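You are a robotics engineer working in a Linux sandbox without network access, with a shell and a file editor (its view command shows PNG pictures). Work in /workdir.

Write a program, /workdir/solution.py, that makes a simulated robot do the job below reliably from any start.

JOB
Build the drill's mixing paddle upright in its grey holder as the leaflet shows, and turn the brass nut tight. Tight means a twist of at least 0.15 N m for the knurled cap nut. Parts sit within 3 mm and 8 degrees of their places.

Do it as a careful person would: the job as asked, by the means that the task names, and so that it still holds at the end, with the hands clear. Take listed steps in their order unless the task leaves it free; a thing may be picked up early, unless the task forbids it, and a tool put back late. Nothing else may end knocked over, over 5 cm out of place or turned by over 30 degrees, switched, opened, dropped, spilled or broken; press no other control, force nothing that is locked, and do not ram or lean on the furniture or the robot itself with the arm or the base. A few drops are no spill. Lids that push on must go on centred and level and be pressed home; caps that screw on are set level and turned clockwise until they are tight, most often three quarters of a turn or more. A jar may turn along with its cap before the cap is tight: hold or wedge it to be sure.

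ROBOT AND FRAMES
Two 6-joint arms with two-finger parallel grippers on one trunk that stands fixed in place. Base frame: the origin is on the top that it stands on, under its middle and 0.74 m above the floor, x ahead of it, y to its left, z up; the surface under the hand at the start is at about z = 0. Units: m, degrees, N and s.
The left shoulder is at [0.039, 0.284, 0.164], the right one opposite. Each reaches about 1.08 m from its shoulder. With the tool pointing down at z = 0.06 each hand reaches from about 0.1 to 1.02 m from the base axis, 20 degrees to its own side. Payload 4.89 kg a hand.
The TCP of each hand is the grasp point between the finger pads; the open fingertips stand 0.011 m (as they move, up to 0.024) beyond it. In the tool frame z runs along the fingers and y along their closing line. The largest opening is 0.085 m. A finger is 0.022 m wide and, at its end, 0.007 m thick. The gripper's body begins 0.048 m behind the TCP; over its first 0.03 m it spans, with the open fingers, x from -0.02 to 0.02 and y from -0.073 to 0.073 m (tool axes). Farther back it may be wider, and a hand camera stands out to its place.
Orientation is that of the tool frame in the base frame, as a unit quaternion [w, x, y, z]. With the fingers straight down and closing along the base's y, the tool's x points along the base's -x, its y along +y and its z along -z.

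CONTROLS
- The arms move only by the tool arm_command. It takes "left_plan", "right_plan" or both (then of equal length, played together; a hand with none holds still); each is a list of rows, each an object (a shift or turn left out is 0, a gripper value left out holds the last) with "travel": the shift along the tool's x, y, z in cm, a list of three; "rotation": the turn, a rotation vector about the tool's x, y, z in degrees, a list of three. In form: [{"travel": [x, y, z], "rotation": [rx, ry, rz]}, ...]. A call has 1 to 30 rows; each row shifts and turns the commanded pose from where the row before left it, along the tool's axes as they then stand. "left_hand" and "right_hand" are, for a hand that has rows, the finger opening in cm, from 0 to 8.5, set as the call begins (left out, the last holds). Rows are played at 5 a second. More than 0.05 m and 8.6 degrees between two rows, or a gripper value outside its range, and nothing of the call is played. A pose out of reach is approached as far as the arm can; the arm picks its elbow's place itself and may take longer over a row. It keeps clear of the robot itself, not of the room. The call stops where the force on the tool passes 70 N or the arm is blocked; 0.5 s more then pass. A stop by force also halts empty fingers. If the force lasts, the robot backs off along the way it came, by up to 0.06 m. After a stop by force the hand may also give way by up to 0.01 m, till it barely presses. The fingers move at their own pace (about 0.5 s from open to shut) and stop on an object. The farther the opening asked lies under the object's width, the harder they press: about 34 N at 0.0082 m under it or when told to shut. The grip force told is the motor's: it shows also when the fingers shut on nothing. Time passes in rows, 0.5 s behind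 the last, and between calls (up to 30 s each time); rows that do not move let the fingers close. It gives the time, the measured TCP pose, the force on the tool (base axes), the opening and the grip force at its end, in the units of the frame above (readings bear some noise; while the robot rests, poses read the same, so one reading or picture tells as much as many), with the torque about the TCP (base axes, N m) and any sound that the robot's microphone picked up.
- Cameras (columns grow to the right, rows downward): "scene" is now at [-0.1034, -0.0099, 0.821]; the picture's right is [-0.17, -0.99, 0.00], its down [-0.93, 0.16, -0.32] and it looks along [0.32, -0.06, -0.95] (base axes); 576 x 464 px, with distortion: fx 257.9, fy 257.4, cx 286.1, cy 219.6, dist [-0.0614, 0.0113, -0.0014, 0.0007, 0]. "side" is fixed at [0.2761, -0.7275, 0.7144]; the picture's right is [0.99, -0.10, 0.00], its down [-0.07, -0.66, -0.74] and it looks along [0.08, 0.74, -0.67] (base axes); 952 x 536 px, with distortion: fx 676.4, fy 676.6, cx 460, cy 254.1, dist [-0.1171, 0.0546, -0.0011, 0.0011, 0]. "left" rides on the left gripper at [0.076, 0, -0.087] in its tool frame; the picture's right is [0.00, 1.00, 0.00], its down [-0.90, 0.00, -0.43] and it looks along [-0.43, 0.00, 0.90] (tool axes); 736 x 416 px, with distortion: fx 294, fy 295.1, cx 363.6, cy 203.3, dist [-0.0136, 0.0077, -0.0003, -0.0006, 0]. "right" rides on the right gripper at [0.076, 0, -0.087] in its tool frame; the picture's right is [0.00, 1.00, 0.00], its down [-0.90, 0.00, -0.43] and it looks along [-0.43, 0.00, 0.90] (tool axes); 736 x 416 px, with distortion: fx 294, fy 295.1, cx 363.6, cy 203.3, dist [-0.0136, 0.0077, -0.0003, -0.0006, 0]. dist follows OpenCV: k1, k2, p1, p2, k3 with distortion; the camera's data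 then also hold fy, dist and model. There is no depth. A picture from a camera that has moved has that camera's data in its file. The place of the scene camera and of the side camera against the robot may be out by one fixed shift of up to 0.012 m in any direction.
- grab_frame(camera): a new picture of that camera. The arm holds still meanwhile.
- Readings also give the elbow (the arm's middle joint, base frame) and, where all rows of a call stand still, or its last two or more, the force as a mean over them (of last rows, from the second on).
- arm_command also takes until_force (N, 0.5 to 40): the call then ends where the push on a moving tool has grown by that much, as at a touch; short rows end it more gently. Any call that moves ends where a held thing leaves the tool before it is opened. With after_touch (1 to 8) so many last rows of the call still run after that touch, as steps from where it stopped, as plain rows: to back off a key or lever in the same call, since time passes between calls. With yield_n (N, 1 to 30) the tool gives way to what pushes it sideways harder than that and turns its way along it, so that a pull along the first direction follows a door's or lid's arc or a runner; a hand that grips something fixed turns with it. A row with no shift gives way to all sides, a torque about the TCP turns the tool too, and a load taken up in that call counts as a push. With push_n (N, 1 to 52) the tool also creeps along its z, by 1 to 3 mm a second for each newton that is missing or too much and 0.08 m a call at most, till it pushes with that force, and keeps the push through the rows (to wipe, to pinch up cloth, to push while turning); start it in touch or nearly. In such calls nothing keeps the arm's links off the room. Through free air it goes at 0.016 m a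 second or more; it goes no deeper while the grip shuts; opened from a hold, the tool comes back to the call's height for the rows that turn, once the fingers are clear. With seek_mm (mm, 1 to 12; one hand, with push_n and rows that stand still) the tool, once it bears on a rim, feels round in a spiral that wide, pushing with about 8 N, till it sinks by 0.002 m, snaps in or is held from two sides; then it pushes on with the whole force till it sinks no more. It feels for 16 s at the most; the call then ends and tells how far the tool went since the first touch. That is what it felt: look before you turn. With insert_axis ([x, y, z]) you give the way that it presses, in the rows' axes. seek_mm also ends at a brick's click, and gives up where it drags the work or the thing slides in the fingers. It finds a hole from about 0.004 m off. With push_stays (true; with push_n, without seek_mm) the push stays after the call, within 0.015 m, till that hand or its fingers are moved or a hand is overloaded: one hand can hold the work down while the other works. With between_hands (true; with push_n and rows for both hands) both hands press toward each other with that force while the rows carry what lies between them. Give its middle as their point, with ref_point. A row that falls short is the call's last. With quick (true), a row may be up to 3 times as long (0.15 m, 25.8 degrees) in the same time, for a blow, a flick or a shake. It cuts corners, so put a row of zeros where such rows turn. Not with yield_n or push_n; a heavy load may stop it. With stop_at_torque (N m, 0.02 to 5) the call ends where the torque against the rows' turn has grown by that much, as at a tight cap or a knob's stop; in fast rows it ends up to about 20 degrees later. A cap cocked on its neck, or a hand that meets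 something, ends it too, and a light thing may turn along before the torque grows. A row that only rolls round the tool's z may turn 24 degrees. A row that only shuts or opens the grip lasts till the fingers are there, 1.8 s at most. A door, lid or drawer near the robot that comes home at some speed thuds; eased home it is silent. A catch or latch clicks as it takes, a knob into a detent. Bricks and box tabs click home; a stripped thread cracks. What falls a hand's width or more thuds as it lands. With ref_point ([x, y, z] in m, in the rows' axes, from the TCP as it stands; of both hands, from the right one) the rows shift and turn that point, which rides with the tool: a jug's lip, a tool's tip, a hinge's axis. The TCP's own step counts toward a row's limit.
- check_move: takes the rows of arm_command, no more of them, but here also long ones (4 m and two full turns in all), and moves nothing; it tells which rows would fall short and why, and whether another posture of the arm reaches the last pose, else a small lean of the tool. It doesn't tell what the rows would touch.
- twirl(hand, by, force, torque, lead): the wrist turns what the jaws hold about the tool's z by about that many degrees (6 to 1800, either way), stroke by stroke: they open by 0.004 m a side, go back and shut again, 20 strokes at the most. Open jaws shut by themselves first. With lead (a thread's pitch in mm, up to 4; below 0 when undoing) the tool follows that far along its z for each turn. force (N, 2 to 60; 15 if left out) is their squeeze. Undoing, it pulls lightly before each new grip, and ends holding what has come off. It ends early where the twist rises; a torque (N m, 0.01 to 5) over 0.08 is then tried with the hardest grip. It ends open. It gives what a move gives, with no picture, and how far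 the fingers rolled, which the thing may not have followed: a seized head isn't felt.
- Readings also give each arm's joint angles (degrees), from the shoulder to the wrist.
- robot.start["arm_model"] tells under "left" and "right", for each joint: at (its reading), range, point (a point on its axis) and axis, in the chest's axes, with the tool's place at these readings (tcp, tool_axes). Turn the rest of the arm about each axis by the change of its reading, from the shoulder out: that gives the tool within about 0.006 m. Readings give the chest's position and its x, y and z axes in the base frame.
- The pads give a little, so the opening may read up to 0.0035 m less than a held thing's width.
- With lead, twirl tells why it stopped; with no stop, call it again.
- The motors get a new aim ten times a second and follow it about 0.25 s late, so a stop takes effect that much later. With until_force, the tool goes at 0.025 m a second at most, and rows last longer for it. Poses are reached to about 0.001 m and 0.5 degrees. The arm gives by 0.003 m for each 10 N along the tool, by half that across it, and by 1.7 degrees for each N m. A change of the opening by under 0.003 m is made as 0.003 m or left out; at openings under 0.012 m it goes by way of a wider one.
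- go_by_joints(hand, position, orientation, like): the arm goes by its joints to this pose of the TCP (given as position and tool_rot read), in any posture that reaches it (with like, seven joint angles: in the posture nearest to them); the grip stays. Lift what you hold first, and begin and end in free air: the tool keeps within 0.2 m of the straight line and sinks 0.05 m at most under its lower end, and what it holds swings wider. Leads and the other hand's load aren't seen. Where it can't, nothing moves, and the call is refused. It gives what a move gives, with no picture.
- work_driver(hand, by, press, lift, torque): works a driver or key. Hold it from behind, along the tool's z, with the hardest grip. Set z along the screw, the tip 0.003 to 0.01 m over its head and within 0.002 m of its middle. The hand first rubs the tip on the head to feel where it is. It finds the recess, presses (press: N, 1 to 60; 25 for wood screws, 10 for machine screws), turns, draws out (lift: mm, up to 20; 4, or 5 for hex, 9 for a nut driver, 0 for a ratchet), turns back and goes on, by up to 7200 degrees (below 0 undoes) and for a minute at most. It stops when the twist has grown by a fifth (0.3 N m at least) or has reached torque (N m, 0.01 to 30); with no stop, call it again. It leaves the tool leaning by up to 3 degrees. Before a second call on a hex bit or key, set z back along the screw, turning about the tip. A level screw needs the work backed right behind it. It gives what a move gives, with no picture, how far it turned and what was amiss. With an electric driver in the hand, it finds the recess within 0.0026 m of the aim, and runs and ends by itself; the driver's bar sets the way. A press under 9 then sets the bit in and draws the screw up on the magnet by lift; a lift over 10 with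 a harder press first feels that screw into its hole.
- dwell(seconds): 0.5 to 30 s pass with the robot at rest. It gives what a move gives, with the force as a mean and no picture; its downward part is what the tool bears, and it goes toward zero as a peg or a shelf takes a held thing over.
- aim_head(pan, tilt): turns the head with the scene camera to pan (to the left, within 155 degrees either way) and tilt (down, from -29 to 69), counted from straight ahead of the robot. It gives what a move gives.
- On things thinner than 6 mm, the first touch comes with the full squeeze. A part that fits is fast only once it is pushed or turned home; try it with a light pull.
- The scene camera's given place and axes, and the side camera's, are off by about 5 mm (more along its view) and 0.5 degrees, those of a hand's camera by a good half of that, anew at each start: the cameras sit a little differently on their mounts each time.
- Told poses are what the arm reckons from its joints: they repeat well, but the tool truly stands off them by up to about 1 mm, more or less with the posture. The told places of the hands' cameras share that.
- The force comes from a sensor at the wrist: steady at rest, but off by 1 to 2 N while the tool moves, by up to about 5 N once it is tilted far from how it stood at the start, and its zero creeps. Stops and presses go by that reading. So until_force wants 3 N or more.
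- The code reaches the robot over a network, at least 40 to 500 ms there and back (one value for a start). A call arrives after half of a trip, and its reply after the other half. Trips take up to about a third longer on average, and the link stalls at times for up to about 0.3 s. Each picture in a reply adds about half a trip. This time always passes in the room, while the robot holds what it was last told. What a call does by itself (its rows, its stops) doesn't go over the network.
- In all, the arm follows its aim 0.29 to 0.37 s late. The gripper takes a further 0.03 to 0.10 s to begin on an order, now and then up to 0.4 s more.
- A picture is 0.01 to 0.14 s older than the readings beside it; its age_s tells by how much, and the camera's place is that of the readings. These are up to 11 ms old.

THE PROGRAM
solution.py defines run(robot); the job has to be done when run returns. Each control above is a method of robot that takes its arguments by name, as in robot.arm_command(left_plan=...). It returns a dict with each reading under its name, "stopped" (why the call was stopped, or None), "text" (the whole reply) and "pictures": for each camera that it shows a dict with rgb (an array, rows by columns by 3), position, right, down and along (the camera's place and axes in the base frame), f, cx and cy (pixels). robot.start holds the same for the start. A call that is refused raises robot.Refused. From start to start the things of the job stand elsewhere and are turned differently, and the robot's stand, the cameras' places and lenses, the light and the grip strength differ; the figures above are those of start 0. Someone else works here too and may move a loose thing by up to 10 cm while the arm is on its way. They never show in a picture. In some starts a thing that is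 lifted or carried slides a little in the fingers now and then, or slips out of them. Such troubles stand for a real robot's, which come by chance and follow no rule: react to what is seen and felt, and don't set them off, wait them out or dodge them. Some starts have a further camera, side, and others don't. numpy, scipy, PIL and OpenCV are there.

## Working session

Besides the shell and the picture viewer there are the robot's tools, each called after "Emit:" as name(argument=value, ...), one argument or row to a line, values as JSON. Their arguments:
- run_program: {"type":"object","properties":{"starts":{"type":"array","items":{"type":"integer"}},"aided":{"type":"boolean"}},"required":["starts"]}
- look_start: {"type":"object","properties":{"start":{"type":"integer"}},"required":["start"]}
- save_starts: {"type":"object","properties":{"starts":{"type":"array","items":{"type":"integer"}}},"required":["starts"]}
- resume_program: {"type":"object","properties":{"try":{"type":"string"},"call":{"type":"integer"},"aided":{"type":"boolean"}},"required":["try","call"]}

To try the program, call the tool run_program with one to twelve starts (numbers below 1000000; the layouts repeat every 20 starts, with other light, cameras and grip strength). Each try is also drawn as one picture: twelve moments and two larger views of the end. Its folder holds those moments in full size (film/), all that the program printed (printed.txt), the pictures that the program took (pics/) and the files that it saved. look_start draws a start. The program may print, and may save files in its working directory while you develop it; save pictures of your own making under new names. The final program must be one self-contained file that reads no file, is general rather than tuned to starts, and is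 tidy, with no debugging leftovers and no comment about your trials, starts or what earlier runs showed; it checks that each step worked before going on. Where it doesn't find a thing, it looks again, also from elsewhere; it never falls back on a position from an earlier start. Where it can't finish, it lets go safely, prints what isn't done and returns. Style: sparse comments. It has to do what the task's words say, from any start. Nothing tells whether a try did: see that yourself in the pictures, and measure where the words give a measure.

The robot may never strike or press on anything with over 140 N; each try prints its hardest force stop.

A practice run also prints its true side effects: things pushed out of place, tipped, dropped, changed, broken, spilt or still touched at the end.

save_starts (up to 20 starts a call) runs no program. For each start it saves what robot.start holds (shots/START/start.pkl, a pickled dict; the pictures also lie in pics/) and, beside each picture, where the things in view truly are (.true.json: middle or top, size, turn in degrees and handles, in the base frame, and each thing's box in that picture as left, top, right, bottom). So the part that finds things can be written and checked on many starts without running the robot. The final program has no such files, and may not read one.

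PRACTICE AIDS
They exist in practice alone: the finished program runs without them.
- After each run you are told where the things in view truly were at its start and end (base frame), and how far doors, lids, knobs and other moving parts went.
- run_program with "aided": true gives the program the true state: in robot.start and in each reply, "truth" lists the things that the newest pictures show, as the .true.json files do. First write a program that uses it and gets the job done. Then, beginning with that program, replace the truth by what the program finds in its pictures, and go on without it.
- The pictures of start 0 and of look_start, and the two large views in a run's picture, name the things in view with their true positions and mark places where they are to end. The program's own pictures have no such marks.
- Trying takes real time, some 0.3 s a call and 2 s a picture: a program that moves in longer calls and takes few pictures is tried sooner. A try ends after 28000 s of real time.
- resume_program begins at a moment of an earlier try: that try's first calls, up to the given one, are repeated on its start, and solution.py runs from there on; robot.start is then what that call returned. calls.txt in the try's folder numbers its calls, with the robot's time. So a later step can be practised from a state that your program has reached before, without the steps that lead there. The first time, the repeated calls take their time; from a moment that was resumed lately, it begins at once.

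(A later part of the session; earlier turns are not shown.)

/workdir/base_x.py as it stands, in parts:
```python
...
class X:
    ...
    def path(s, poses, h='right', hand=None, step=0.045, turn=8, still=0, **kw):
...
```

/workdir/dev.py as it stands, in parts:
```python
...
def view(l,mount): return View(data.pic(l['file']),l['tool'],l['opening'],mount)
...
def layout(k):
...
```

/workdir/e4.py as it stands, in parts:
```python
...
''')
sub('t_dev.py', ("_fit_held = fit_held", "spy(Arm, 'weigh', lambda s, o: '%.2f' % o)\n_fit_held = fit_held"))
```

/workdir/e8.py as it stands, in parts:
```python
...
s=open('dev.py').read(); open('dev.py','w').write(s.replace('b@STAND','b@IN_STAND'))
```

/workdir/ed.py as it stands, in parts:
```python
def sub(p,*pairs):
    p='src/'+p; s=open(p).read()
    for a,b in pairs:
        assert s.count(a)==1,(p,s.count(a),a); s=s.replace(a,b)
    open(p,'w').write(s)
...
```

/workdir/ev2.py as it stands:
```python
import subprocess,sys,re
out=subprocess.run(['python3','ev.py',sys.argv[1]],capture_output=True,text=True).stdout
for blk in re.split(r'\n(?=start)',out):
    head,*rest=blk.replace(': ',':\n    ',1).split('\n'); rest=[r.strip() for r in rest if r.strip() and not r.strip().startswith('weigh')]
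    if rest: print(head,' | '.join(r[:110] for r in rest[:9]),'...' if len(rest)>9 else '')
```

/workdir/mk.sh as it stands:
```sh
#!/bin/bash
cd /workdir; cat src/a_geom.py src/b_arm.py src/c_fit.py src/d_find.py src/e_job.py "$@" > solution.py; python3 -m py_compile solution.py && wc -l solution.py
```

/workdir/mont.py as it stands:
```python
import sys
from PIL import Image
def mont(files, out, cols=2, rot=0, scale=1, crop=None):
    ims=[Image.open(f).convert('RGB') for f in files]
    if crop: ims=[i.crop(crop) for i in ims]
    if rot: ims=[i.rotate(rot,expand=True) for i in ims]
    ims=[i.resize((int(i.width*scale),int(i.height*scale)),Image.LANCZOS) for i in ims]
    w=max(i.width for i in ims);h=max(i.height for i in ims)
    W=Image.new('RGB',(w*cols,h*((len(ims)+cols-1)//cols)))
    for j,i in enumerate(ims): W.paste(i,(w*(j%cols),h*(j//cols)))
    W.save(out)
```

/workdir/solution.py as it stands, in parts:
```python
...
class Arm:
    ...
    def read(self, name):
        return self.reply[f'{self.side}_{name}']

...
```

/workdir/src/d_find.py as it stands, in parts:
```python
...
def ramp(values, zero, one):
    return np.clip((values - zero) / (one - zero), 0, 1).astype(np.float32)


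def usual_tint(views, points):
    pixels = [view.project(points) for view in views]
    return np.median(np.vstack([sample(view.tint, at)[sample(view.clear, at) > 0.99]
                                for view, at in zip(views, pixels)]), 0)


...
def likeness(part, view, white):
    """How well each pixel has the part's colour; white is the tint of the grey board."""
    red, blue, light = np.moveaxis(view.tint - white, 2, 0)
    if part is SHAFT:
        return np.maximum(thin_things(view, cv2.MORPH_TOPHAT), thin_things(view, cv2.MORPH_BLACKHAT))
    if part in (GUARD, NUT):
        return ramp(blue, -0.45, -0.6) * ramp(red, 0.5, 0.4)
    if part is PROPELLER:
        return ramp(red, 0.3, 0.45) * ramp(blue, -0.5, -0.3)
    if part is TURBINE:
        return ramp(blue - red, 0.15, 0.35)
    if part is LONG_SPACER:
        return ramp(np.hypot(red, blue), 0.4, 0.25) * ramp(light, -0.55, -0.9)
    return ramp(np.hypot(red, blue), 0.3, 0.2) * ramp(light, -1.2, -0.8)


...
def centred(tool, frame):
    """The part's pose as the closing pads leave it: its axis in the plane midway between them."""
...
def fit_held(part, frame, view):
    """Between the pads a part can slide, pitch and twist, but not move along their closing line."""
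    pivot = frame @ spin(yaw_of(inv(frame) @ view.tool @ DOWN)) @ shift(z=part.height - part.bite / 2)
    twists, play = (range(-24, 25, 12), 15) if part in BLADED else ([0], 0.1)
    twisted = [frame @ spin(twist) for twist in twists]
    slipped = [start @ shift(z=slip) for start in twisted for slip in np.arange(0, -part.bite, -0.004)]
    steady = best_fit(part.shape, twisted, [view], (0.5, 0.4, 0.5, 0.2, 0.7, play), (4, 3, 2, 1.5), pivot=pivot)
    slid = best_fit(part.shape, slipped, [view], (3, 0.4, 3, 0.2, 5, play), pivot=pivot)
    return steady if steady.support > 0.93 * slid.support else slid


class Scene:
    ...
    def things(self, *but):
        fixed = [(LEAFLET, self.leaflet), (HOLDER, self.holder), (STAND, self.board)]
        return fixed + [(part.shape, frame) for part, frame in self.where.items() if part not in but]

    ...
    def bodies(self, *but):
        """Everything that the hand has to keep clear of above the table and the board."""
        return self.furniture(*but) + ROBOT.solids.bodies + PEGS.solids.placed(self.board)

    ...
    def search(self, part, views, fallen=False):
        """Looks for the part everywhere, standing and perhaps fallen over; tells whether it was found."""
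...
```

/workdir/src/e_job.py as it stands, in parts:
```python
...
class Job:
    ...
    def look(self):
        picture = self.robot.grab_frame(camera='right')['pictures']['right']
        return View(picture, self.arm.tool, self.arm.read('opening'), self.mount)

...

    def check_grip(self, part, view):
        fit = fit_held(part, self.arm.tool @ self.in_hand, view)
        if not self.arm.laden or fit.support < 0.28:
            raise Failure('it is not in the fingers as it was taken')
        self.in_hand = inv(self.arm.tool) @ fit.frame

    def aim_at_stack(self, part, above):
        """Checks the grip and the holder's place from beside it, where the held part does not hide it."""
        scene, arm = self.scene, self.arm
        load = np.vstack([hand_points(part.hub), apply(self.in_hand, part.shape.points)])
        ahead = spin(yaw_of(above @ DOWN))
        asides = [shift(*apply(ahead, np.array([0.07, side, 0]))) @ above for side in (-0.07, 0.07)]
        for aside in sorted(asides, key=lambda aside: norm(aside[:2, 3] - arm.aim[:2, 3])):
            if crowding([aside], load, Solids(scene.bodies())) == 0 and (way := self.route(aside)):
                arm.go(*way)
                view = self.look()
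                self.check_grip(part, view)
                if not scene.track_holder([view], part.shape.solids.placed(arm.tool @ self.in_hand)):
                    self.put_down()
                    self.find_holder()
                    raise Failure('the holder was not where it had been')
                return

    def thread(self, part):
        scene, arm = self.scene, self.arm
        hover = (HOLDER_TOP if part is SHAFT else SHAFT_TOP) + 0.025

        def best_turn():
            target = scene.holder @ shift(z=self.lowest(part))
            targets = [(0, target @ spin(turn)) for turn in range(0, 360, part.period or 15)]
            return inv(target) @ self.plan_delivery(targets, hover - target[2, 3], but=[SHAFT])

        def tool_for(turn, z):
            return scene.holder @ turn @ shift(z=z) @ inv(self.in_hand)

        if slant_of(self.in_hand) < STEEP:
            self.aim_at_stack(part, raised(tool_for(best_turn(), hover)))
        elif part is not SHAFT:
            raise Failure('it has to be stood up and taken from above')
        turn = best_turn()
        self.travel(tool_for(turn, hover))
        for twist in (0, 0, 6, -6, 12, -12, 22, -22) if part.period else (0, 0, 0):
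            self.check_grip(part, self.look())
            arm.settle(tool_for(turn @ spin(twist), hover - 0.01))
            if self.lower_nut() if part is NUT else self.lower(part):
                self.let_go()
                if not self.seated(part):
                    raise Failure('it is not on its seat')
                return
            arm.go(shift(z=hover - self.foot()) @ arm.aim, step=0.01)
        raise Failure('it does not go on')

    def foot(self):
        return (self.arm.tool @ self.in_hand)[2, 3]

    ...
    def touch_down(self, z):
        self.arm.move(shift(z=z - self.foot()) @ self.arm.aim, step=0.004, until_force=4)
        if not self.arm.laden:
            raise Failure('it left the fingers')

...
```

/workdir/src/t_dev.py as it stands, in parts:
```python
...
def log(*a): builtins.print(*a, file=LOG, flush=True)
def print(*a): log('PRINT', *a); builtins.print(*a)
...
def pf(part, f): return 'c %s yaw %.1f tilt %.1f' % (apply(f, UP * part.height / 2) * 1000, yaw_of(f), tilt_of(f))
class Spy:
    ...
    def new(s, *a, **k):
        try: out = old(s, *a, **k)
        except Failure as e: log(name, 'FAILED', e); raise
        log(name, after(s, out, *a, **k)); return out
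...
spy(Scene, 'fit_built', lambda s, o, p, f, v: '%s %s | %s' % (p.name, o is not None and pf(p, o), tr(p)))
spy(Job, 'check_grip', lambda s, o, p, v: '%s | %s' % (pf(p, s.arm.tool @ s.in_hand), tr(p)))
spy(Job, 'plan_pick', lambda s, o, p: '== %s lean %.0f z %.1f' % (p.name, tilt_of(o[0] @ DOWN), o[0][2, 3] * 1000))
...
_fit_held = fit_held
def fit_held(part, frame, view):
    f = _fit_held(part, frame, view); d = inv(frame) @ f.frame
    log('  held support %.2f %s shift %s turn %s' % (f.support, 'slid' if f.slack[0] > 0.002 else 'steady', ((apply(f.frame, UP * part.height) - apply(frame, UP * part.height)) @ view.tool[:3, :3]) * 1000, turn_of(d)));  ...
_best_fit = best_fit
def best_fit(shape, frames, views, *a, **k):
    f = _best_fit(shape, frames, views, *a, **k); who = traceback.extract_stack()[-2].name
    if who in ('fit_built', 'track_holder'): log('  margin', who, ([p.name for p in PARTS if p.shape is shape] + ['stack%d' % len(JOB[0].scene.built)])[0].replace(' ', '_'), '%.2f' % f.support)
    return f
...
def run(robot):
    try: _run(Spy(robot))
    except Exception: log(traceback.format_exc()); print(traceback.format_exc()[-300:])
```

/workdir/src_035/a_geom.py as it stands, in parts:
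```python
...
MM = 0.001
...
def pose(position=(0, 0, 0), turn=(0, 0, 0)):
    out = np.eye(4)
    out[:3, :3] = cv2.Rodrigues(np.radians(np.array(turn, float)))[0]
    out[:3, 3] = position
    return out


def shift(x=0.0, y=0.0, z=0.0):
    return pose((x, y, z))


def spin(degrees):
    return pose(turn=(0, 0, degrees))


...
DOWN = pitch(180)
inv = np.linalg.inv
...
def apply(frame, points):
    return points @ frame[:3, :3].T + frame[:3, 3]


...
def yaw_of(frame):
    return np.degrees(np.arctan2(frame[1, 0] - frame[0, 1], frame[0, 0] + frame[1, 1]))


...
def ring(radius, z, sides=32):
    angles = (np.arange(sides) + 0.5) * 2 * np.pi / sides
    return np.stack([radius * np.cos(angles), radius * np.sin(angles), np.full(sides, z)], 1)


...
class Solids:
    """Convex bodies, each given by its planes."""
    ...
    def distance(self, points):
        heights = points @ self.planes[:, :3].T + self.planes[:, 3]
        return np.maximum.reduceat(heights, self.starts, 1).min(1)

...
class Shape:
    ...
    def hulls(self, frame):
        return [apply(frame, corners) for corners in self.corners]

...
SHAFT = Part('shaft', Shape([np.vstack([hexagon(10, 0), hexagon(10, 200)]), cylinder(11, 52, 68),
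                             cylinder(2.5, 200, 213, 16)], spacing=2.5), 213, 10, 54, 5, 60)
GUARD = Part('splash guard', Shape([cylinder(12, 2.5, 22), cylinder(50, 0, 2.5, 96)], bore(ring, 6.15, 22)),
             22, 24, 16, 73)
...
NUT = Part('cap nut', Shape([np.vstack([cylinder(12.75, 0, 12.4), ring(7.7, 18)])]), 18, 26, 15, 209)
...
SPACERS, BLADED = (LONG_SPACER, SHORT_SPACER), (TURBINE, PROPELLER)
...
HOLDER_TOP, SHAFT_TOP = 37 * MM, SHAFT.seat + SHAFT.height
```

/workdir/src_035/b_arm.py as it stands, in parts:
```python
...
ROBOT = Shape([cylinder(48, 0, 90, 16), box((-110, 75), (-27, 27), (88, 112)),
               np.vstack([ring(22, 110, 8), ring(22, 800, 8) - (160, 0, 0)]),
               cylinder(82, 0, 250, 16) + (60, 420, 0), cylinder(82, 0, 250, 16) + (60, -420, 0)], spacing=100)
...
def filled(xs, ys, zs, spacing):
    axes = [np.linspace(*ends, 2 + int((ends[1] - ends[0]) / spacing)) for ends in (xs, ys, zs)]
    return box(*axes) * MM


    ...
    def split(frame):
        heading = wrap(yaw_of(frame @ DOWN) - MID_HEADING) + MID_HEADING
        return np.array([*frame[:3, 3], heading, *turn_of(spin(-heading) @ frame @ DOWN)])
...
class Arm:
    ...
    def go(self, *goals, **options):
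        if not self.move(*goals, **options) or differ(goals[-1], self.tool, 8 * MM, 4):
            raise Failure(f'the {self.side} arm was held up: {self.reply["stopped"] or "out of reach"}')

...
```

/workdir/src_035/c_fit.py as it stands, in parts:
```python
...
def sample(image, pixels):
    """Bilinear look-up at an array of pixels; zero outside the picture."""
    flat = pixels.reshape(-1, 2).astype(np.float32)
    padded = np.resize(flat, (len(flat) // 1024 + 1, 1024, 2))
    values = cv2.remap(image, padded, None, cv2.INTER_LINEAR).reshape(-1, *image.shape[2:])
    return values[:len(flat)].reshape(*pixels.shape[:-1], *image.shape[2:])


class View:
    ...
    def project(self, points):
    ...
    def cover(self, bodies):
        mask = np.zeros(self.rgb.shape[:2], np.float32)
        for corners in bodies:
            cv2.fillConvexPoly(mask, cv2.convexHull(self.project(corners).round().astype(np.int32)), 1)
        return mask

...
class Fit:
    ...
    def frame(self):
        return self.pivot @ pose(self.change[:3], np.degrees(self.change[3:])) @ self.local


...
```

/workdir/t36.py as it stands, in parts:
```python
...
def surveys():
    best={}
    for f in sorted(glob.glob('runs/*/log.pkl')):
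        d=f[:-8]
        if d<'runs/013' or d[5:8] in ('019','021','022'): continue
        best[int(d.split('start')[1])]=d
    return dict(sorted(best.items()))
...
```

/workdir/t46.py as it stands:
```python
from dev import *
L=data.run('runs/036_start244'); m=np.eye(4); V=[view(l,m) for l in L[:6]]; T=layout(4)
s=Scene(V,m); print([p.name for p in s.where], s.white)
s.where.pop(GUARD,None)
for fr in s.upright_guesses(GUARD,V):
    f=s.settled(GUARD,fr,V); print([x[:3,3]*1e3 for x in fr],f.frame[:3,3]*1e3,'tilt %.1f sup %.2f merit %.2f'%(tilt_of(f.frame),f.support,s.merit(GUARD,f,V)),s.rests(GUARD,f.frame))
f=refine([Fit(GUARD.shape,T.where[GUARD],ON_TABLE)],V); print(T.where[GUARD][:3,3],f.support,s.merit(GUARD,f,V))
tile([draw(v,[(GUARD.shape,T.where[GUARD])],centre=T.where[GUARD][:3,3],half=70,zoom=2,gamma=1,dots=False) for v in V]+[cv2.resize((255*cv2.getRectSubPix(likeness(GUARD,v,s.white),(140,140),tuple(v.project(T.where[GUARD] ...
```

View /workdir/v/a.png

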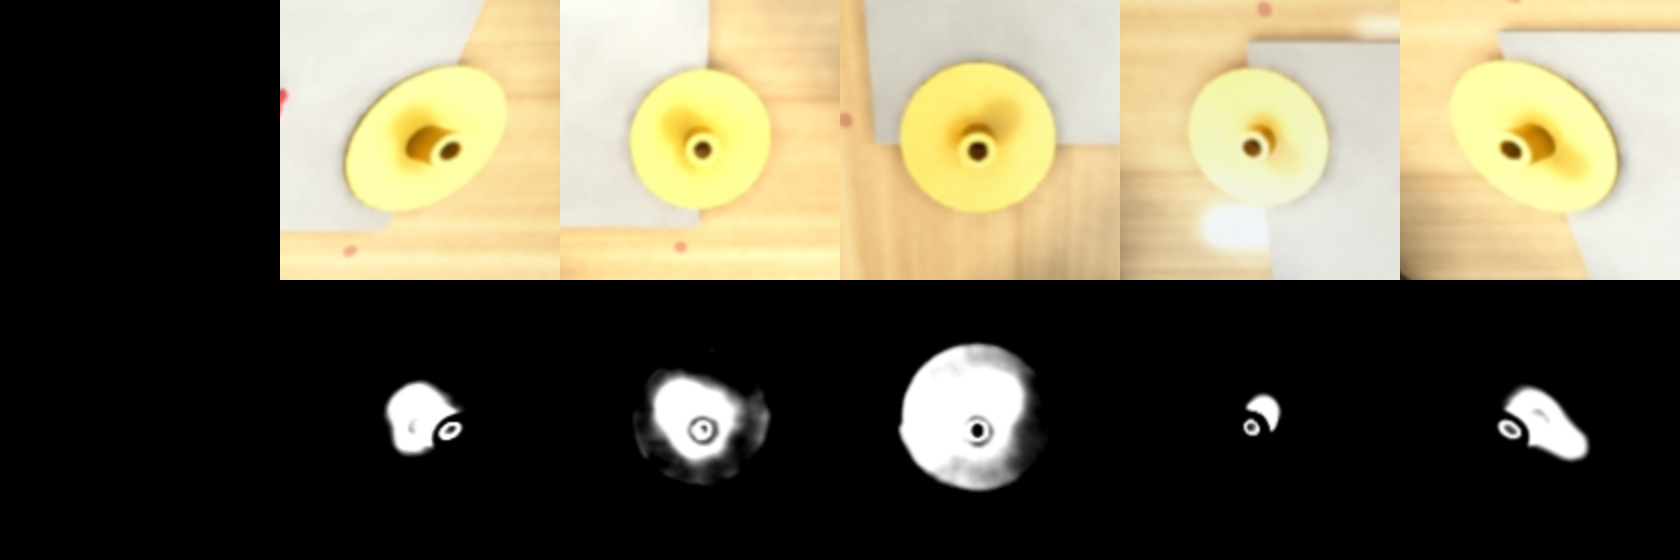

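```bash
cd /workdir && cat > t47.py <<'E'
from dev import *
from t36 import surveys
from multiprocessing import Pool
def job(kd):
    k,d=kd; L=data.run(d); V=[view(l,L[-1]['mount']) for l in L[:6]]; T=layout(k%20)
    white=usual_tint(V,apply(T.board,filled((-90,90),(-130,130),(8,8),10)))
    pts=filled((80,330),(-400,400),(0,0),6); pts=pts[Solids(T.bodies()).distance(pts)>0.04]
    out=[]
    for P in (apply(T.where[GUARD],np.vstack([ring(r,2.5) for r in (25,35,45)])*MM),pts):
        t=np.vstack([sample(v.tint,v.project(P))[sample(v.clear*(1-(v.cover([h for s,f in T.things() for h in s.hulls(f)]+ROBOT.corners) if P is pts else 0)),v.project(P))>0.99] for v in V])-white
        red,blue=t[:,0],t[:,1]; old=ramp(blue,-0.45,-0.6)*ramp(red,0.5,0.4); new=np.maximum(old,ramp(blue+2*red,-0.15,-0.3))
        out+=[old.mean(),new.mean(),np.median(red),np.median(blue),np.percentile(blue+2*red,90 if P is not pts else 0.5)]
    return [k]+out
if __name__=='__main__':
    R=np.array(Pool(2).map(job,list(surveys().items())))
    print(len(R),'worst guard: k old new red blue p90 | table old new red blue p0.5'); print(R[np.argsort(R[:,1])[:5]]); print('worst table'); print(R[np.argsort(-R[:,7])[:4]])
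E
python3 t47.py; cat > t48.py <<'E'
from dev import *
for d,true_slip in (('036_start217',23),('033_start148',31),('035_start217',41.5)):
    L=data.run('runs/'+d); l=L[8]; v=view(l,l['mount']); k=L[7]['tool']
    line=[x for x in open('runs/'+d+'/log.txt') if "'right_hand': 0}" in x][0]
    import re; m=re.search(r'\[(.*?)\] tilt (\S+) yaw (\S+)',line); p=np.array(m[1].split(),float)*MM
    tool=k.copy(); tool[:3,3]=p; frame=v.tool@inv(tool)@centred(tool,pose((p[0],p[1],0.008),(0,0,90)))
    pivot=frame@spin(yaw_of(inv(frame)@v.tool@DOWN))@shift(z=SHAFT.height-SHAFT.bite/2)
    for slack in ((3,0.4,3,0.2,5,0.1),(1,0.4,5,0.2,1,0.1),(0.5,0.4,8,0.2,0.4,0.1)):
        f=best_fit(SHAFT.shape,[frame@shift(z=s) for s in np.arange(0,-0.054,-0.004)],[v],slack,pivot=pivot)
        print(d,true_slip,slack,'slip %.1f pitch %.2f sup %.2f'%(-(inv(frame)@f.frame)[2,3]*1e3,np.degrees(f.change[4]),f.support))
E
python3 t48.py
```

```text
90 worst guard: k old new red blue p90 | table old new red blue p0.5
[[244.     0.27   0.92  -0.    -0.4   -0.25   0.     0.     0.14  -0.29  -0.19]
 [233.     0.42   0.94   0.01  -0.51  -0.26   0.     0.     0.14  -0.28  -0.18]
 [ 13.     0.72   0.84   0.15  -0.7   -0.19   0.     0.     0.18  -0.33  -0.03]
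 [ 15.     0.76   1.    -0.    -0.61  -0.47   0.     0.     0.14  -0.25  -0.2 ]
 [241.     0.77   0.95   0.1   -0.7   -0.27   0.     0.     0.17  -0.32  -0.03]]
worst table
[[257.     0.97   0.97   0.18  -0.95  -0.39   0.     0.     0.16  -0.31  -0.21]
 [244.     0.27   0.92  -0.    -0.4   -0.25   0.     0.     0.14  -0.29  -0.19]
 [ 15.     0.76   1.    -0.    -0.61  -0.47   0.     0.     0.14  -0.25  -0.2 ]
 [233.     0.42   0.94   0.01  -0.51  -0.26   0.     0.     0.14  -0.28  -0.18]]
036_start217 23 (3, 0.4, 3, 0.2, 5, 0.1) slip 34.2 pitch -1.22 sup 0.63
036_start217 23 (1, 0.4, 5, 0.2, 1, 0.1) slip 35.1 pitch -0.99 sup 0.62
036_start217 23 (0.5, 0.4, 8, 0.2, 0.4, 0.1) slip 33.5 pitch -0.61 sup 0.61
033_start148 31 (3, 0.4, 3, 0.2, 5, 0.1) slip 36.3 pitch -0.54 sup 0.68
033_start148 31 (1, 0.4, 5, 0.2, 1, 0.1) slip 37.0 pitch -0.38 sup 0.68
033_start148 31 (0.5, 0.4, 8, 0.2, 0.4, 0.1) slip 37.3 pitch -0.29 sup 0.68
035_start217 41.5 (3, 0.4, 3, 0.2, 5, 0.1) slip 43.4 pitch 0.29 sup 0.65
035_start217 41.5 (1, 0.4, 5, 0.2, 1, 0.1) slip 42.1 pitch 0.00 sup 0.64
035_start217 41.5 (0.5, 0.4, 8, 0.2, 0.4, 0.1) slip 41.9 pitch -0.04 sup 0.64
```

```bash
cd /workdir && cat > t48.py <<'E'
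from dev import *
import re
for d,looks in (('036_start217',(8,9,10)),('033_start148',(8,9,10)),('036_start256',(8,9))):
  for i in looks:
    L=data.run('runs/'+d); l=L[i]; v=view(l,l['mount']); k=L[7]['tool']
    line=[x for x in open('runs/'+d+'/log.txt') if "'right_hand': 0}" in x][0]
    m=re.search(r'\[(.*?)\] tilt (\S+) yaw (\S+)',line); p=np.array(m[1].split(),float)*MM
    tool=k.copy(); tool[:3,3]=p; frame=v.tool@inv(tool)@centred(tool,pose((p[0],p[1],0.008),(0,0,90)))
    pivot=frame@spin(yaw_of(inv(frame)@v.tool@DOWN))@shift(z=SHAFT.height-SHAFT.bite/2)
    out=''
    for s in (0,8,16,20,24,28,32,36,40):
        f=best_fit(SHAFT.shape,[frame@shift(z=-s*MM)],[v],(3,0.4,0.05,0.2,5,0.1),pivot=pivot)
        out+=' %d:%.2f(%.1f,%.1f)'%(s,f.support,np.degrees(f.change[4]),f.change[0]*1e3)
    print(d[4:],i,out)
E
python3 t48.py; python3 - <<'E'
import glob
from mont import mont
F=sorted(glob.glob('runs/036_start217/film/*')); print([f.split('/')[-1] for f in F])
E
```

```text
start217 8  0:0.47(1.4,0.6) 8:0.49(0.6,1.0) 16:0.52(-0.2,1.1) 20:0.57(0.5,-0.1) 24:0.61(-0.2,-0.8) 28:0.59(1.0,3.2) 32:0.62(-1.1,-1.3) 36:0.62(-0.9,0.5) 40:0.59(-1.4,-0.2)
start217 9  0:0.49(1.5,0.4) 8:0.49(0.5,0.6) 16:0.49(-0.7,-0.4) 20:0.57(0.7,-0.1) 24:0.59(-0.1,-0.9) 28:0.56(0.3,1.1) 32:0.56(-0.3,0.6) 36:0.56(-0.6,0.6) 40:0.54(-1.5,-1.2)
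start217 10  0:0.41(0.8,0.8) 8:0.47(1.2,0.4) 16:0.53(-0.7,-2.0) 20:0.50(0.3,1.7) 24:0.49(-0.4,0.6) 28:0.59(0.8,0.6) 32:0.57(0.3,0.3) 36:0.55(0.1,0.8) 40:0.54(-0.9,-1.1)
start148 8  0:0.40(0.7,1.6) 8:0.48(0.3,-1.2) 16:0.50(-0.6,-1.3) 20:0.51(-0.8,-0.9) 24:0.59(0.9,0.1) 28:0.61(0.9,1.2) 32:0.67(0.0,-0.3) 36:0.68(-0.6,-1.0) 40:0.67(-1.1,-1.4)
start148 9  0:0.38(-1.3,-1.8) 8:0.46(0.1,-2.1) 16:0.46(0.6,1.2) 20:0.49(-1.4,-3.0) 24:0.48(-0.7,-0.3) 28:0.58(1.0,1.0) 32:0.59(0.5,0.9) 36:0.59(0.1,0.8) 40:0.57(-0.3,0.7)
start148 10  0:0.40(-1.2,-2.6) 8:0.42(-2.3,-3.5) 16:0.48(0.6,-0.3) 20:0.49(-0.4,-1.8) 24:0.51(-0.4,-1.0) 28:0.49(-0.7,-1.0) 32:0.59(1.6,2.3) 36:0.58(0.3,0.0) 40:0.57(0.2,0.6)
start256 8  0:0.58(0.8,1.2) 8:0.60(-0.2,1.7) 16:0.57(-1.4,1.3) 20:0.45(0.3,1.4) 24:0.45(-0.2,1.5) 28:0.37(0.3,0.9) 32:0.37(-0.2,0.5) 36:0.37(-0.7,0.1) 40:0.37(0.7,1.0)
start256 9  0:0.57(0.4,0.0) 8:0.60(0.7,3.2) 16:0.58(-1.1,1.1) 20:0.44(0.8,2.4) 24:0.44(0.0,1.6) 28:0.44(-1.3,-0.6) 32:0.45(-1.8,-0.9) 36:0.38(-1.1,0.0) 40:0.39(-0.9,0.3)
['00_0s.png', '01_31s.png', '02_60s.png', '03_103s.png', '04_171s.png', '05_245s.png', '06_311s.png', '07_411s.png', '08_526s.png', '09_618s.png', '10_785s.png', '11_933s.png']
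```

```bash
cd /workdir && python3 - <<'E'
from ed import sub
sub('d_find.py',('''    if part in (GUARD, NUT):
        return ramp(blue, -0.45, -0.6) * ramp(red, 0.5, 0.4)
''','''    if part in (GUARD, NUT):
        overexposed = ramp(blue + 2 * red, -0.15, -0.3)
        return np.maximum(ramp(blue, -0.45, -0.6) * ramp(red, 0.5, 0.4), overexposed)
'''),
('''def fit_held(part, frame, view):
''','''def fit_held(part, frame, view, gauged):
'''),
('''    twists, play = (range(-24, 25, 12), 15) if part in BLADED else ([0], 0.1)
''','''    if gauged:
        return best_fit(part.shape, [frame], [view], (1, 0.4, 0.1, 0.2, 3, 0.1), pivot=pivot)
    twists, play = (range(-24, 25, 12), 15) if part in BLADED else ([0], 0.1)
'''))
sub('e_job.py',('''    def check_grip(self, part, view):
        fit = fit_held(part, self.arm.tool @ self.in_hand, view)
''','''    def check_grip(self, part, view, gauged=False):
        fit = fit_held(part, self.arm.tool @ self.in_hand, view, gauged)
'''),
('''        scene, arm = self.scene, self.arm
        hover = (HOLDER_TOP''','''        scene, arm, as_taken = self.scene, self.arm, self.in_hand
        hover = (HOLDER_TOP'''),
('''        for twist in (0, 0, 6, -6, 12, -12, 22, -22) if part.period else (0, 0, 0):
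            self.check_grip(part, self.look())
''','''        for retry, twist in enumerate((0, 0, 6, -6, 12, -12, 22, -22) if part.period else (0, 0, 0)):
            self.check_grip(part, self.look())
            if part is SHAFT and (retry or abs((inv(as_taken) @ self.in_hand)[2, 3]) > 2 * MM):
                self.gauge_shaft(tool_for(turn, hover))
'''),
('''    def foot(self):
''','''    def gauge_shaft(self, above):
        """How far the shaft has slid is hard to see from above, so its foot is felt on the holder's top."""
        self.arm.go(above, shift(*self.scene.holder[:3, 0] * 0.02) @ above, step=0.01)
        self.touch_down(HOLDER_TOP - 0.025)
        self.in_hand = self.in_hand @ shift(z=HOLDER_TOP - self.foot())
        self.arm.go(shift(z=0.02) @ self.arm.aim, step=0.01)
        self.check_grip(SHAFT, self.look(), gauged=True)

    def foot(self):
'''))
sub('t_dev.py',('''def fit_held(part, frame, view):
    f = _fit_held(part, frame, view);''','''def fit_held(part, frame, view, gauged):
    f = _fit_held(part, frame, view, gauged);'''),
("lambda s, o, p, v: '%s | %s' % (pf(p, s.arm.tool","lambda s, o, p, v, gauged=False: '%s | %s' % (pf(p, s.arm.tool"))
E
./mk.sh src/t_dev.py; python3 t46.py | head -3; for n in 017 018 020 023 024 027; do python3 ev.py $n 2>/dev/null | grep -B0 -E '^start.*(slid|GRIP) shaft' | cut -c1-70 | sed "s/^/$n /"; done
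```

```text
1443 solution.py
['shaft', 'splash guard', 'turbine', 'propeller', 'cap nut', 'long spacer', 'short spacer'] [ 0.   -0.04  5.41]
[array([203.5, 213. ,   8. ]), array([203.5, 214.5,   0. ])] [203.98 212.24   8.  ] tilt 0.0 sup 0.58 merit 0.58 True
[array([208. , 197.5,   8. ])] [203.99 212.25   8.  ] tilt 0.0 sup 0.58 merit 0.58 True
017 start11: GRIP shaft #29 +2s op 9.9->5.3 from [224.6 -30.8 191.6] at [2
017 --
017 start16: slid shaft 0.63 [-0.3 -0.1 35.2] [ 0.2 -0.1  0. ]
024 start9: GRIP shaft #29 +3s op 10.1->5.6 from [225.2  19.  191.6] at [2
027 start44: slid shaft 0.56 [-0.8 -0.5 20.4] [0.3 0.5 0. ]
```

Emit:
run_program(
  starts=[217,148,11,16,9,44,244],
)

```text
start 217: the program ran to its end; ended at 548 s after 270 calls; force stops 0; side effects: none; picture: runs/037_start217/film.png
truly, at the start (base frame, m): paddle holder middle [0.214, -0.171, 0.019], turned 58.0 degrees; paddle shaft middle [0.225, -0.03, 0.114], turned -90.0 degrees; splash guard middle [0.247, 0.236, 0.017], turned -5.0 degrees; long spacer middle [0.299, 0.015, 0.023], turned -169.0 degrees; six-blade turbine middle [0.067, 0.26, 0.012], turned -56.0 degrees; short spacer middle [0.165, 0.045, 0.018], turned -90.0 degrees; three-blade propeller middle [0.105, 0.077, 0.02], turned -70.0 degrees; knurled cap nut middle [0.152, -0.026, 0.017], turned -63.0 degrees; paddle leaflet middle [0.432, 0.029, 0.133], turned -87.0 degrees
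truly, at the end (base frame, m): paddle holder middle [0.214, -0.171, 0.019], turned 58.0 degrees; paddle shaft middle [0.215, -0.171, 0.111], turned -121.0 degrees; splash guard middle [0.214, -0.171, 0.084], turned 6.0 degrees; long spacer middle [0.215, -0.171, 0.118], turned -175.0 degrees; six-blade turbine middle [0.215, -0.171, 0.152], turned -62.0 degrees; short spacer middle [0.215, -0.171, 0.174], turned -89.0 degrees; three-blade propeller middle [0.216, -0.174, 0.196], turned -61.0 degrees; knurled cap nut middle [0.214, -0.171, 0.218], turned -27.0 degrees; paddle leaflet middle [0.432, 0.029, 0.133], turned -87.0 degrees; paddle parts board middle [0.17, 0.075, 0.02], turned -90.0 degrees
shaft: the right arm was held up: stopped in row 2 (right hand): the held thing left the tool; the commanded pose is now the measured one; trying again
The paddle is built and its nut is tight.

start 148: the program ran to its end; ended at 528 s after 241 calls; force stops 0; side effects: none; picture: runs/037_start148/film.png
truly, at the start (base frame, m): paddle holder middle [0.19, -0.189, 0.019], turned 100.0 degrees; paddle shaft middle [0.225, -0.03, 0.114], turned -90.0 degrees; splash guard middle [0.21, 0.268, 0.011], turned 2.0 degrees; long spacer middle [0.23, 0.045, 0.031], turned -90.0 degrees; six-blade turbine middle [0.057, 0.154, 0.017], turned 161.0 degrees; short spacer middle [0.167, -0.013, 0.018], turned -91.0 degrees; three-blade propeller middle [0.105, 0.077, 0.02], turned -70.0 degrees; knurled cap nut middle [0.14, 0.023, 0.017], turned 5.0 degrees; paddle leaflet middle [0.454, 0.023, 0.133], turned -95.0 degrees
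truly, at the end (base frame, m): paddle holder middle [0.19, -0.189, 0.019], turned 100.0 degrees; paddle shaft middle [0.19, -0.189, 0.111], turned -78.0 degrees; splash guard middle [0.19, -0.189, 0.084], turned -1.0 degrees; long spacer middle [0.19, -0.188, 0.118], turned -86.0 degrees; six-blade turbine middle [0.19, -0.188, 0.152], turned 159.0 degrees; short spacer middle [0.19, -0.188, 0.174], turned -81.0 degrees; three-blade propeller middle [0.193, -0.19, 0.196], turned -18.0 degrees; knurled cap nut middle [0.19, -0.189, 0.218], turned 6.0 degrees; paddle leaflet middle [0.454, 0.023, 0.133], turned -95.0 degrees; paddle parts board middle [0.17, 0.075, 0.02], turned -90.0 degrees
The paddle is built and its nut is tight.

start 11: the program ran to its end; ended at 819 s after 417 calls; force stops 0; side effects: none; picture: runs/037_start11/film.png
truly, at the start (base frame, m): paddle holder middle [0.19, -0.183, 0.019], turned -101.0 degrees; paddle shaft middle [0.225, -0.03, 0.114], turned -90.0 degrees; splash guard middle [0.238, 0.202, 0.019], turned -123.0 degrees; long spacer middle [0.234, 0.017, 0.031], turned -178.0 degrees; six-blade turbine middle [0.058, 0.183, 0.018], turned -175.0 degrees; short spacer middle [0.163, -0.007, 0.018], turned -138.0 degrees; three-blade propeller middle [0.121, 0.088, 0.02], turned -153.0 degrees; knurled cap nut middle [0.081, -0.156, 0.009], turned -43.0 degrees; paddle leaflet middle [0.454, 0.034, 0.133], turned -93.0 degrees
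truly, at the end (base frame, m): paddle holder middle [0.19, -0.183, 0.019], turned -101.0 degrees; paddle shaft middle [0.19, -0.182, 0.111], turned -101.0 degrees; splash guard middle [0.19, -0.183, 0.084], turned -110.0 degrees; long spacer middle [0.19, -0.183, 0.118], turned 158.0 degrees; six-blade turbine middle [0.19, -0.183, 0.152], turned -161.0 degrees; short spacer middle [0.19, -0.183, 0.174], turned -130.0 degrees; three-blade propeller middle [0.19, -0.186, 0.196], turned -102.0 degrees; knurled cap nut middle [0.214, 0.236, 0.009], turned 7.0 degrees; paddle parts board middle [0.17, 0.075, 0.02], turned -90.0 degrees; paddle leaflet middle [0.454, 0.034, 0.133], turned -93.0 degrees
cap nut: the right arm was held up: stopped in row 6 (right hand): the held thing left the tool; the commanded pose is now the measured one; trying again
cap nut: it has to be stood up and taken from above; trying again
cap nut: it has to be stood up and taken from above; trying again
cap nut: it does not go on; trying again
cap nut: it has to be stood up and taken from above; trying again
cap nut: it has to be stood up and taken from above; trying again
Stopped: it has to be stood up and taken from above. Not done: cap nut, tightening the nut

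start 16: the program ran to its end; ended at 466 s after 238 calls; force stops 0; side effects: none; picture: runs/037_start16/film.png
truly, at the start (base frame, m): paddle holder middle [0.167, -0.164, 0.019], turned 10.0 degrees; paddle shaft middle [0.225, -0.03, 0.114], turned -90.0 degrees; splash guard middle [0.221, 0.223, 0.018], turned -107.0 degrees; long spacer middle [0.23, 0.045, 0.031], turned -90.0 degrees; six-blade turbine middle [0.09, 0.224, 0.018], turned -50.0 degrees; short spacer middle [0.08, -0.136, 0.01], turned -82.0 degrees; three-blade propeller middle [0.105, 0.077, 0.02], turned -70.0 degrees; knurled cap nut middle [0.149, -0.031, 0.017], turned -69.0 degrees; paddle leaflet middle [0.411, 0.091, 0.133], turned -89.0 degrees
truly, at the end (base frame, m): paddle holder middle [0.167, -0.164, 0.019], turned 10.0 degrees; paddle shaft middle [0.168, -0.163, 0.111], turned -109.0 degrees; splash guard middle [0.168, -0.163, 0.084], turned -107.0 degrees; long spacer middle [0.168, -0.163, 0.118], turned -84.0 degrees; six-blade turbine middle [0.168, -0.164, 0.152], turned -50.0 degrees; short spacer middle [0.167, -0.164, 0.174], turned -11.0 degrees; three-blade propeller middle [0.166, -0.167, 0.196], turned -109.0 degrees; knurled cap nut middle [0.167, -0.163, 0.218], turned -29.0 degrees; paddle parts board middle [0.17, 0.075, 0.02], turned -90.0 degrees; paddle leaflet middle [0.411, 0.091, 0.133], turned -89.0 degrees
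The paddle is built and its nut is tight.

start 9: the program ran to its end; ended at 522 s after 234 calls; force stops 0; side effects: none; picture: runs/037_start9/film.png
truly, at the start (base frame, m): paddle holder middle [0.141, -0.137, 0.019], turned 42.0 degrees; paddle shaft middle [0.225, 0.02, 0.114], turned -90.0 degrees; splash guard middle [0.211, 0.257, 0.019], turned 15.0 degrees; long spacer middle [0.23, 0.095, 0.031], turned -90.0 degrees; six-blade turbine middle [0.061, 0.275, 0.017], turned 171.0 degrees; short spacer middle [0.159, -0.009, 0.018], turned 131.0 degrees; three-blade propeller middle [0.148, 0.124, 0.02], turned -105.0 degrees; knurled cap nut middle [0.166, 0.04, 0.017], turned -164.0 degrees; paddle leaflet middle [0.412, 0.11, 0.133], turned -91.0 degrees; paddle parts board middle [0.17, 0.125, 0.02], turned -90.0 degrees
truly, at the end (base frame, m): paddle holder middle [0.141, -0.137, 0.019], turned 42.0 degrees; paddle shaft middle [0.141, -0.137, 0.111], turned -77.0 degrees; splash guard middle [0.142, -0.137, 0.084], turned 10.0 degrees; long spacer middle [0.141, -0.137, 0.118], turned -89.0 degrees; six-blade turbine middle [0.141, -0.137, 0.152], turned 162.0 degrees; short spacer middle [0.141, -0.137, 0.174], turned 140.0 degrees; three-blade propeller middle [0.142, -0.14, 0.196], turned -77.0 degrees; knurled cap nut middle [0.141, -0.137, 0.218], turned 105.0 degrees; paddle parts board middle [0.17, 0.125, 0.02], turned -90.0 degrees; paddle leaflet middle [0.412, 0.11, 0.133], turned -91.0 degrees
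The paddle is built and its nut is tight.

start 44: the program ran to its end; ended at 547 s after 247 calls; force stops 0; side effects: none; picture: runs/037_start44/film.png
truly, at the start (base frame, m): paddle holder middle [0.179, -0.195, 0.019], turned -72.0 degrees; paddle shaft middle [0.225, -0.03, 0.114], turned -90.0 degrees; splash guard middle [0.203, 0.212, 0.019], turned 146.0 degrees; long spacer middle [0.23, 0.045, 0.031], turned -90.0 degrees; six-blade turbine middle [0.041, 0.177, 0.012], turned -147.0 degrees; short spacer middle [0.105, 0.015, 0.018], turned -174.0 degrees; three-blade propeller middle [0.177, 0.086, 0.02], turned 104.0 degrees; knurled cap nut middle [0.171, 0.002, 0.017], turned 100.0 degrees; paddle leaflet middle [0.456, 0.052, 0.133], turned -102.0 degrees
truly, at the end (base frame, m): paddle holder middle [0.179, -0.195, 0.019], turned -72.0 degrees; paddle shaft middle [0.178, -0.195, 0.111], turned -71.0 degrees; splash guard middle [0.178, -0.195, 0.084], turned 151.0 degrees; long spacer middle [0.178, -0.195, 0.118], turned -93.0 degrees; six-blade turbine middle [0.178, -0.195, 0.152], turned -132.0 degrees; short spacer middle [0.179, -0.195, 0.174], turned -155.0 degrees; three-blade propeller middle [0.175, -0.195, 0.196], turned 170.0 degrees; knurled cap nut middle [0.178, -0.195, 0.218], turned 151.0 degrees; paddle parts board middle [0.17, 0.075, 0.02], turned -90.0 degrees; paddle leaflet middle [0.456, 0.052, 0.133], turned -102.0 degrees
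cap nut: the fingers missed the cap nut; trying again
The paddle is built and its nut is tight.

start 244: the program ran to its end; ended at 486 s after 240 calls; force stops 0; side effects: none; picture: runs/037_start244/film.png
truly, at the start (base frame, m): paddle holder middle [0.179, -0.195, 0.019], turned -72.0 degrees; paddle shaft middle [0.225, -0.03, 0.114], turned -90.0 degrees; splash guard middle [0.203, 0.212, 0.019], turned 146.0 degrees; long spacer middle [0.23, 0.045, 0.031], turned -90.0 degrees; six-blade turbine middle [0.041, 0.177, 0.012], turned -147.0 degrees; short spacer middle [0.105, 0.015, 0.018], turned -174.0 degrees; three-blade propeller middle [0.177, 0.086, 0.02], turned 104.0 degrees; knurled cap nut middle [0.171, 0.002, 0.017], turned 100.0 degrees; paddle leaflet middle [0.456, 0.052, 0.133], turned -102.0 degrees
truly, at the end (base frame, m): paddle holder middle [0.179, -0.195, 0.019], turned -72.0 degrees; paddle shaft middle [0.178, -0.195, 0.111], turned -72.0 degrees; splash guard middle [0.178, -0.195, 0.084], turned 151.0 degrees; long spacer middle [0.178, -0.195, 0.118], turned -84.0 degrees; six-blade turbine middle [0.178, -0.195, 0.152], turned -133.0 degrees; short spacer middle [0.178, -0.195, 0.174], turned -160.0 degrees; three-blade propeller middle [0.18, -0.193, 0.196], turned 48.0 degrees; knurled cap nut middle [0.178, -0.195, 0.218], turned -159.0 degrees; paddle parts board middle [0.17, 0.075, 0.02], turned -90.0 degrees; paddle leaflet middle [0.456, 0.052, 0.133], turned -102.0 degrees
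The paddle is built and its nut is tight.
```

```bash
cd /workdir && python3 ev2.py 037; for s in 217 148 11 16 9 44; do echo == $s; sed -n '/plan_pick == shaft/,/fit_built shaft/p' runs/037_start$s/log.txt | grep -E "held support|until_force': 4|seek_mm" | sed -e 's/stopped in row.*//' -e "s/{'until_force': 4}/UF/" -e "s/{'push_n': 10, 'seek_mm': 4}/SEEK/" -e 's/ tilt.*//' -e 's/  held support//' | tr -s ' ' | tr '\n' ';'; echo; done
```

```text
start9: slid splash guard 0.64 [1.  0.4 3.6] [ 0.1 -0.  -0. ] | slid turbine 0.62 [-0.1  0.6 -0.4] [  0.1   0.1 -11.4] 
start11: GRIP cap nut #197 +3s op 25.5->0.0 from [  79.  -153.7   27.2] at [  70.  -144.   265.6] thud | cap nut: the right arm was held up: stopped in row 6 (right hand): the held thing left the tool; the commanded | search cap nut fallen True c [  42.5 -205.7    9. ] yaw 102.9 tilt 180.0 | | cap nut: it has to be stood up and taken from above; trying again | cap nut: it has to be stood up and taken from above; trying again | GRIP cap nut #256 +30s op 26.0->0.0 from [  39.3 -197.6   28.6] at [  36.9 -189.6   64.4] | track cap nut lost | search cap nut  True c [  37.7 -194.7    9. ] yaw 0.5 tilt 0.0 | | slid cap nut 0.60 [ 1.6  0.7 -3.2] [-0.8  1.  -0. ] ...
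start16: slid short spacer 0.40 [-4.4  0.7  4.1] [ 1.8  3.1 -0. ] 
start44: cap nut: the fingers missed the cap nut; trying again | track cap nut lost | search cap nut  True c [201.2  69.1  17. ] yaw -0.4 tilt 0.0 | 
start217: GRIP shaft #30 +3s op 10.0->0.0 from [224.1 -30.1 191.1] at [224.7 -29.9 301. ] | shaft: the right arm was held up: stopped in row 2 (right hand): the held thing left the tool; the commanded p | search shaft fallen True c [222.3 -35.9 115. ] yaw 25.1 tilt 4.0 | | slid short spacer 0.47 [ 0.5 -0.1 -3.1] [-1.2  1.   0. ] 
== 217
 0.58 steady shift [0.1 0.2 0.1] turn [0.1 0.1 0. ]; 0.59 steady shift [-0.2 0.2 -0.2] turn [0.1 0. 0. ]; #77 t139 UF [ 215. -171. 188.6];
== 148
 0.61 steady shift [-0. 0.1 0. ] turn [-0.1 -0. 0. ]; 0.57 steady shift [0. 0.2 0.1] turn [-0. 0.2 -0. ]; #40 t73 UF [ 190.3 -189.6 189.1];
== 11
 0.57 steady shift [-0.2 0.5 -0.1] turn [-0.1 -0.2 -0. ]; 0.63 steady shift [-0.1 0.4 0.1] turn [ 0.3 0.5 -0. ]; #42 t76 UF [ 190.8 -182.7 191.8];
== 16
 0.59 steady shift [-0. 1. 0.2] turn [ 0. 0.2 -0. ]; 0.61 steady shift [-0.1 -0. -0.1] turn [-0. -0. 0.]; #42 t66 UF [ 168.7 -162.8 188.8];
== 9
 0.59 steady shift [-0.2 -0.2 -0.1] turn [0.3 0.1 0. ]; 0.61 steady shift [-0. 0.2 0. ] turn [ 0. 0.1 -0. ]; #42 t76 UF [ 141.9 -137.5 188.5];
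== 44
 0.56 steady shift [-0.1 -0.6 0. ] turn [ 0. -0.1 0. ]; 0.57 steady shift [-0. -0.2 0. ] turn [-0. 0. 0.]; #40 t75 UF [ 178.1 -194.5 187.8];
```

```bash
cd /workdir && cat > t49.py <<'E'
import glob,re,collections,os
S=collections.defaultdict(lambda:[0,0,0]); ev=[]
for d in sorted(glob.glob('runs/0*_start*')):
    if not os.path.exists(d+'/log.txt') or int(d[5:8])<14: continue
    txt=open(d+'/log.txt').read()
    if 'DROP' in txt or 'DROP' in open(d+'/solution.py').read(): continue
    part=None; held=False
    for l in txt.split('\n'):
        m=re.match(r'plan_pick == (.*) lean (\S+)',l)
        if m: part,lean=m[1],int(m[2]); held=False
        m=re.match(r'   #(\d+) t(\d+) .*?\[(.*?)\] tilt.* op ([\d.]+)',l)
        if m and part:
            if "'right_hand': 0}" in l:
                held=float(m[4])>0.004; t0=int(m[2]); S[part,lean][0]+=held
            elif 'right_hand' in l or 'twirl' in l: held=False
            elif held and float(m[4])<0.002: S[part,lean][2]+=1; held=False; ev.append((d[5:],part,lean,int(m[2])-t0))
        m=re.match(r'  held support (\S+) (\w+) shift \[(.*?)\] turn \[(.*?)\]',l)
        if m and held:
            s=[abs(float(x)) for x in m[3].split()]; r=[abs(float(x)) for x in m[4].split()]
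            if max(s)>2.5 or max(r)>5: S[part,lean][1]+=1
for p in dict.fromkeys(k[0] for k in S): print(p,'lean:grips/slid/out ',' '.join('%d:%d/%d/%d'%(k[1],*S[k]) for k in sorted(S) if k[0]==p))
print(ev)
E
python3 t49.py
```

```text
shaft lean:grips/slid/out  0:103/8/1 88:4/0/0
splash guard lean:grips/slid/out  0:100/8/0
long spacer lean:grips/slid/out  0:95/2/0 8:5/1/0
turbine lean:grips/slid/out  0:73/6/0 8:18/2/0 12:1/1/0 16:7/3/0
short spacer lean:grips/slid/out  0:22/5/0 8:40/3/0 12:2/0/0 16:28/9/0 24:6/1/0
propeller lean:grips/slid/out  0:98/5/0 8:1/0/0
cap nut lean:grips/slid/out  0:16/0/1 8:23/2/0 12:2/0/0 16:40/4/3 24:8/3/0 32:7/0/1 36:2/0/0 156:2/0/1 180:3/0/0
[('015_start9', 'cap nut', 0, 6), ('027_start39', 'cap nut', 32, 2), ('033_start127', 'cap nut', 16, 6), ('036_start252', 'cap nut', 16, 2), ('037_start11', 'cap nut', 16, 3), ('037_start11', 'cap nut', 156, 30), ('037_start217', 'shaft', 0, 3)]
```

```bash
cd /workdir && cat > t50.py <<'E'
import glob,re,collections,os
S=collections.defaultdict(list)
for d in sorted(glob.glob('runs/0*_start*')):
    if not os.path.exists(d+'/log.txt') or int(d[5:8])<14: continue
    txt=open(d+'/log.txt').read()
    if 'DROP' in txt or 'DROP' in open(d+'/solution.py').read(): continue
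    for l in txt.split('\n'):
        m=re.match(r'plan_pick == (.*) lean (\S+)',l)
        if m: part,lean=m[1],int(m[2])
        m=re.match(r'  held support (\S+) (\w+) shift \[(.*?)\] turn \[(.*?)\]',l)
        if m and lean<50:
            s=[float(x) for x in m[3].split()]; r=[abs(float(x)) for x in m[4].split()]
            if s[2]>1.8: S[part].append('%.0f'%s[2])
            elif max(r)>5: S[part].append('r%.0f'%max(r))
for p in S: print(p,' '.join(S[p]))
E
python3 t50.py; for d in 033_start127 036_start252 037_start11 027_start39; do grep -m1 -A12 'plan_pick == cap nut' runs/$d/log.txt | grep -A3 "'right_hand': 0}" | sed -e 's/ M \[.*\] op/ op/' -e 's/(right hand).*measured one//' | cut -c1-150; done
```

```text
propeller r120 r120 r121 2 r16 2 r10 2
long spacer 2 2 2 2 2 3 2 2 2 3 2 2 2 2 3
short spacer 3 2 3 2 3 2 2 2 3 2 3 3 2 3 2 3 3 3 2 2 2 2 2 3 3 3 2 2 4 2 4 4
cap nut r6 2 r7 3 r6 r6 r10 3 r6 2
splash guard 7 6 4 3 4 5 2 3 4
turbine r8 r14 r9 r7 r12 r8 r12 r15 r11
shaft 40 30 44 35 20 36 43 34
   #189 t249  {'right_hand': 0} [163.7 104.9  36.7] tilt 16.1 yaw 128.9 F [0.0, -0.7, -0.2] op 0.0256 
   #190 t250   [163.4 104.8  54.5] tilt 16.1 yaw 128.9 F [-0.2, -0.5, -1.6] op 0.0256 
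   #191 t252   [158.5 113.1 300.1] tilt 16.0 yaw 128.3 F [-0.5, -0.3, -1.7] op 0.0256 
   #194 t255   [168.   60.2 300.3] tilt 15.9 yaw 80.4 F [-0.8, -0.5, -0.4] op 0.0 heard: thud stopped in row 8 
   #182 t268  {'right_hand': 0} [107.2  21.8  37.4] tilt 16.0 yaw 40.1 F [0.3, 0.1, -0.8] op 0.0252 
   #183 t270   [106.2  21.8  55.5] tilt 16.0 yaw 40.1 F [0.6, 0.2, -1.2] op 0.0 stopped in row 3 
PRINT cap nut: the right arm was held up: stopped in row 3 ; trying again
   #184 t274   [106.2  21.4 300.5] tilt 16.0 yaw 40.1 F [0.1, -0.1, -0.8] op 0.0 
   #195 t303  {'right_hand': 0} [  79.  -153.7   27.2] tilt 16.2 yaw 128.8 F [0.6, 0.6, 0.0] op 0.0255 
   #196 t305   [  77.  -153.    46.9] tilt 16.2 yaw 128.3 F [0.5, 1.4, -0.9] op 0.0255 
   #197 t306   [  70.  -144.   265.6] tilt 15.9 yaw 128.4 F [-0.3, 0.5, -0.1] op 0.0 heard: thud stopped in row 6 
PRINT cap nut: the right arm was held up: stopped in row 6 ; trying again
   #209 t269  {'right_hand': 0} [ 96.8 -53.6  37.2] tilt 32.3 yaw 8.2 F [-1.8, 0.7, 0.6] op 0.0256 
   #210 t271   [ 96.9 -53.5  55.5] tilt 32.1 yaw 8.3 F [-1.4, 0.4, 0.6] op 0.0256 
   #211 t271   [106.  -52.8  69.7] tilt 32.1 yaw 8.2 F [-1.1, 0.5, 0.3] op 0.0 stopped in row 1 
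PRINT cap nut: the right arm was held up: stopped in row 1 ; trying again
```

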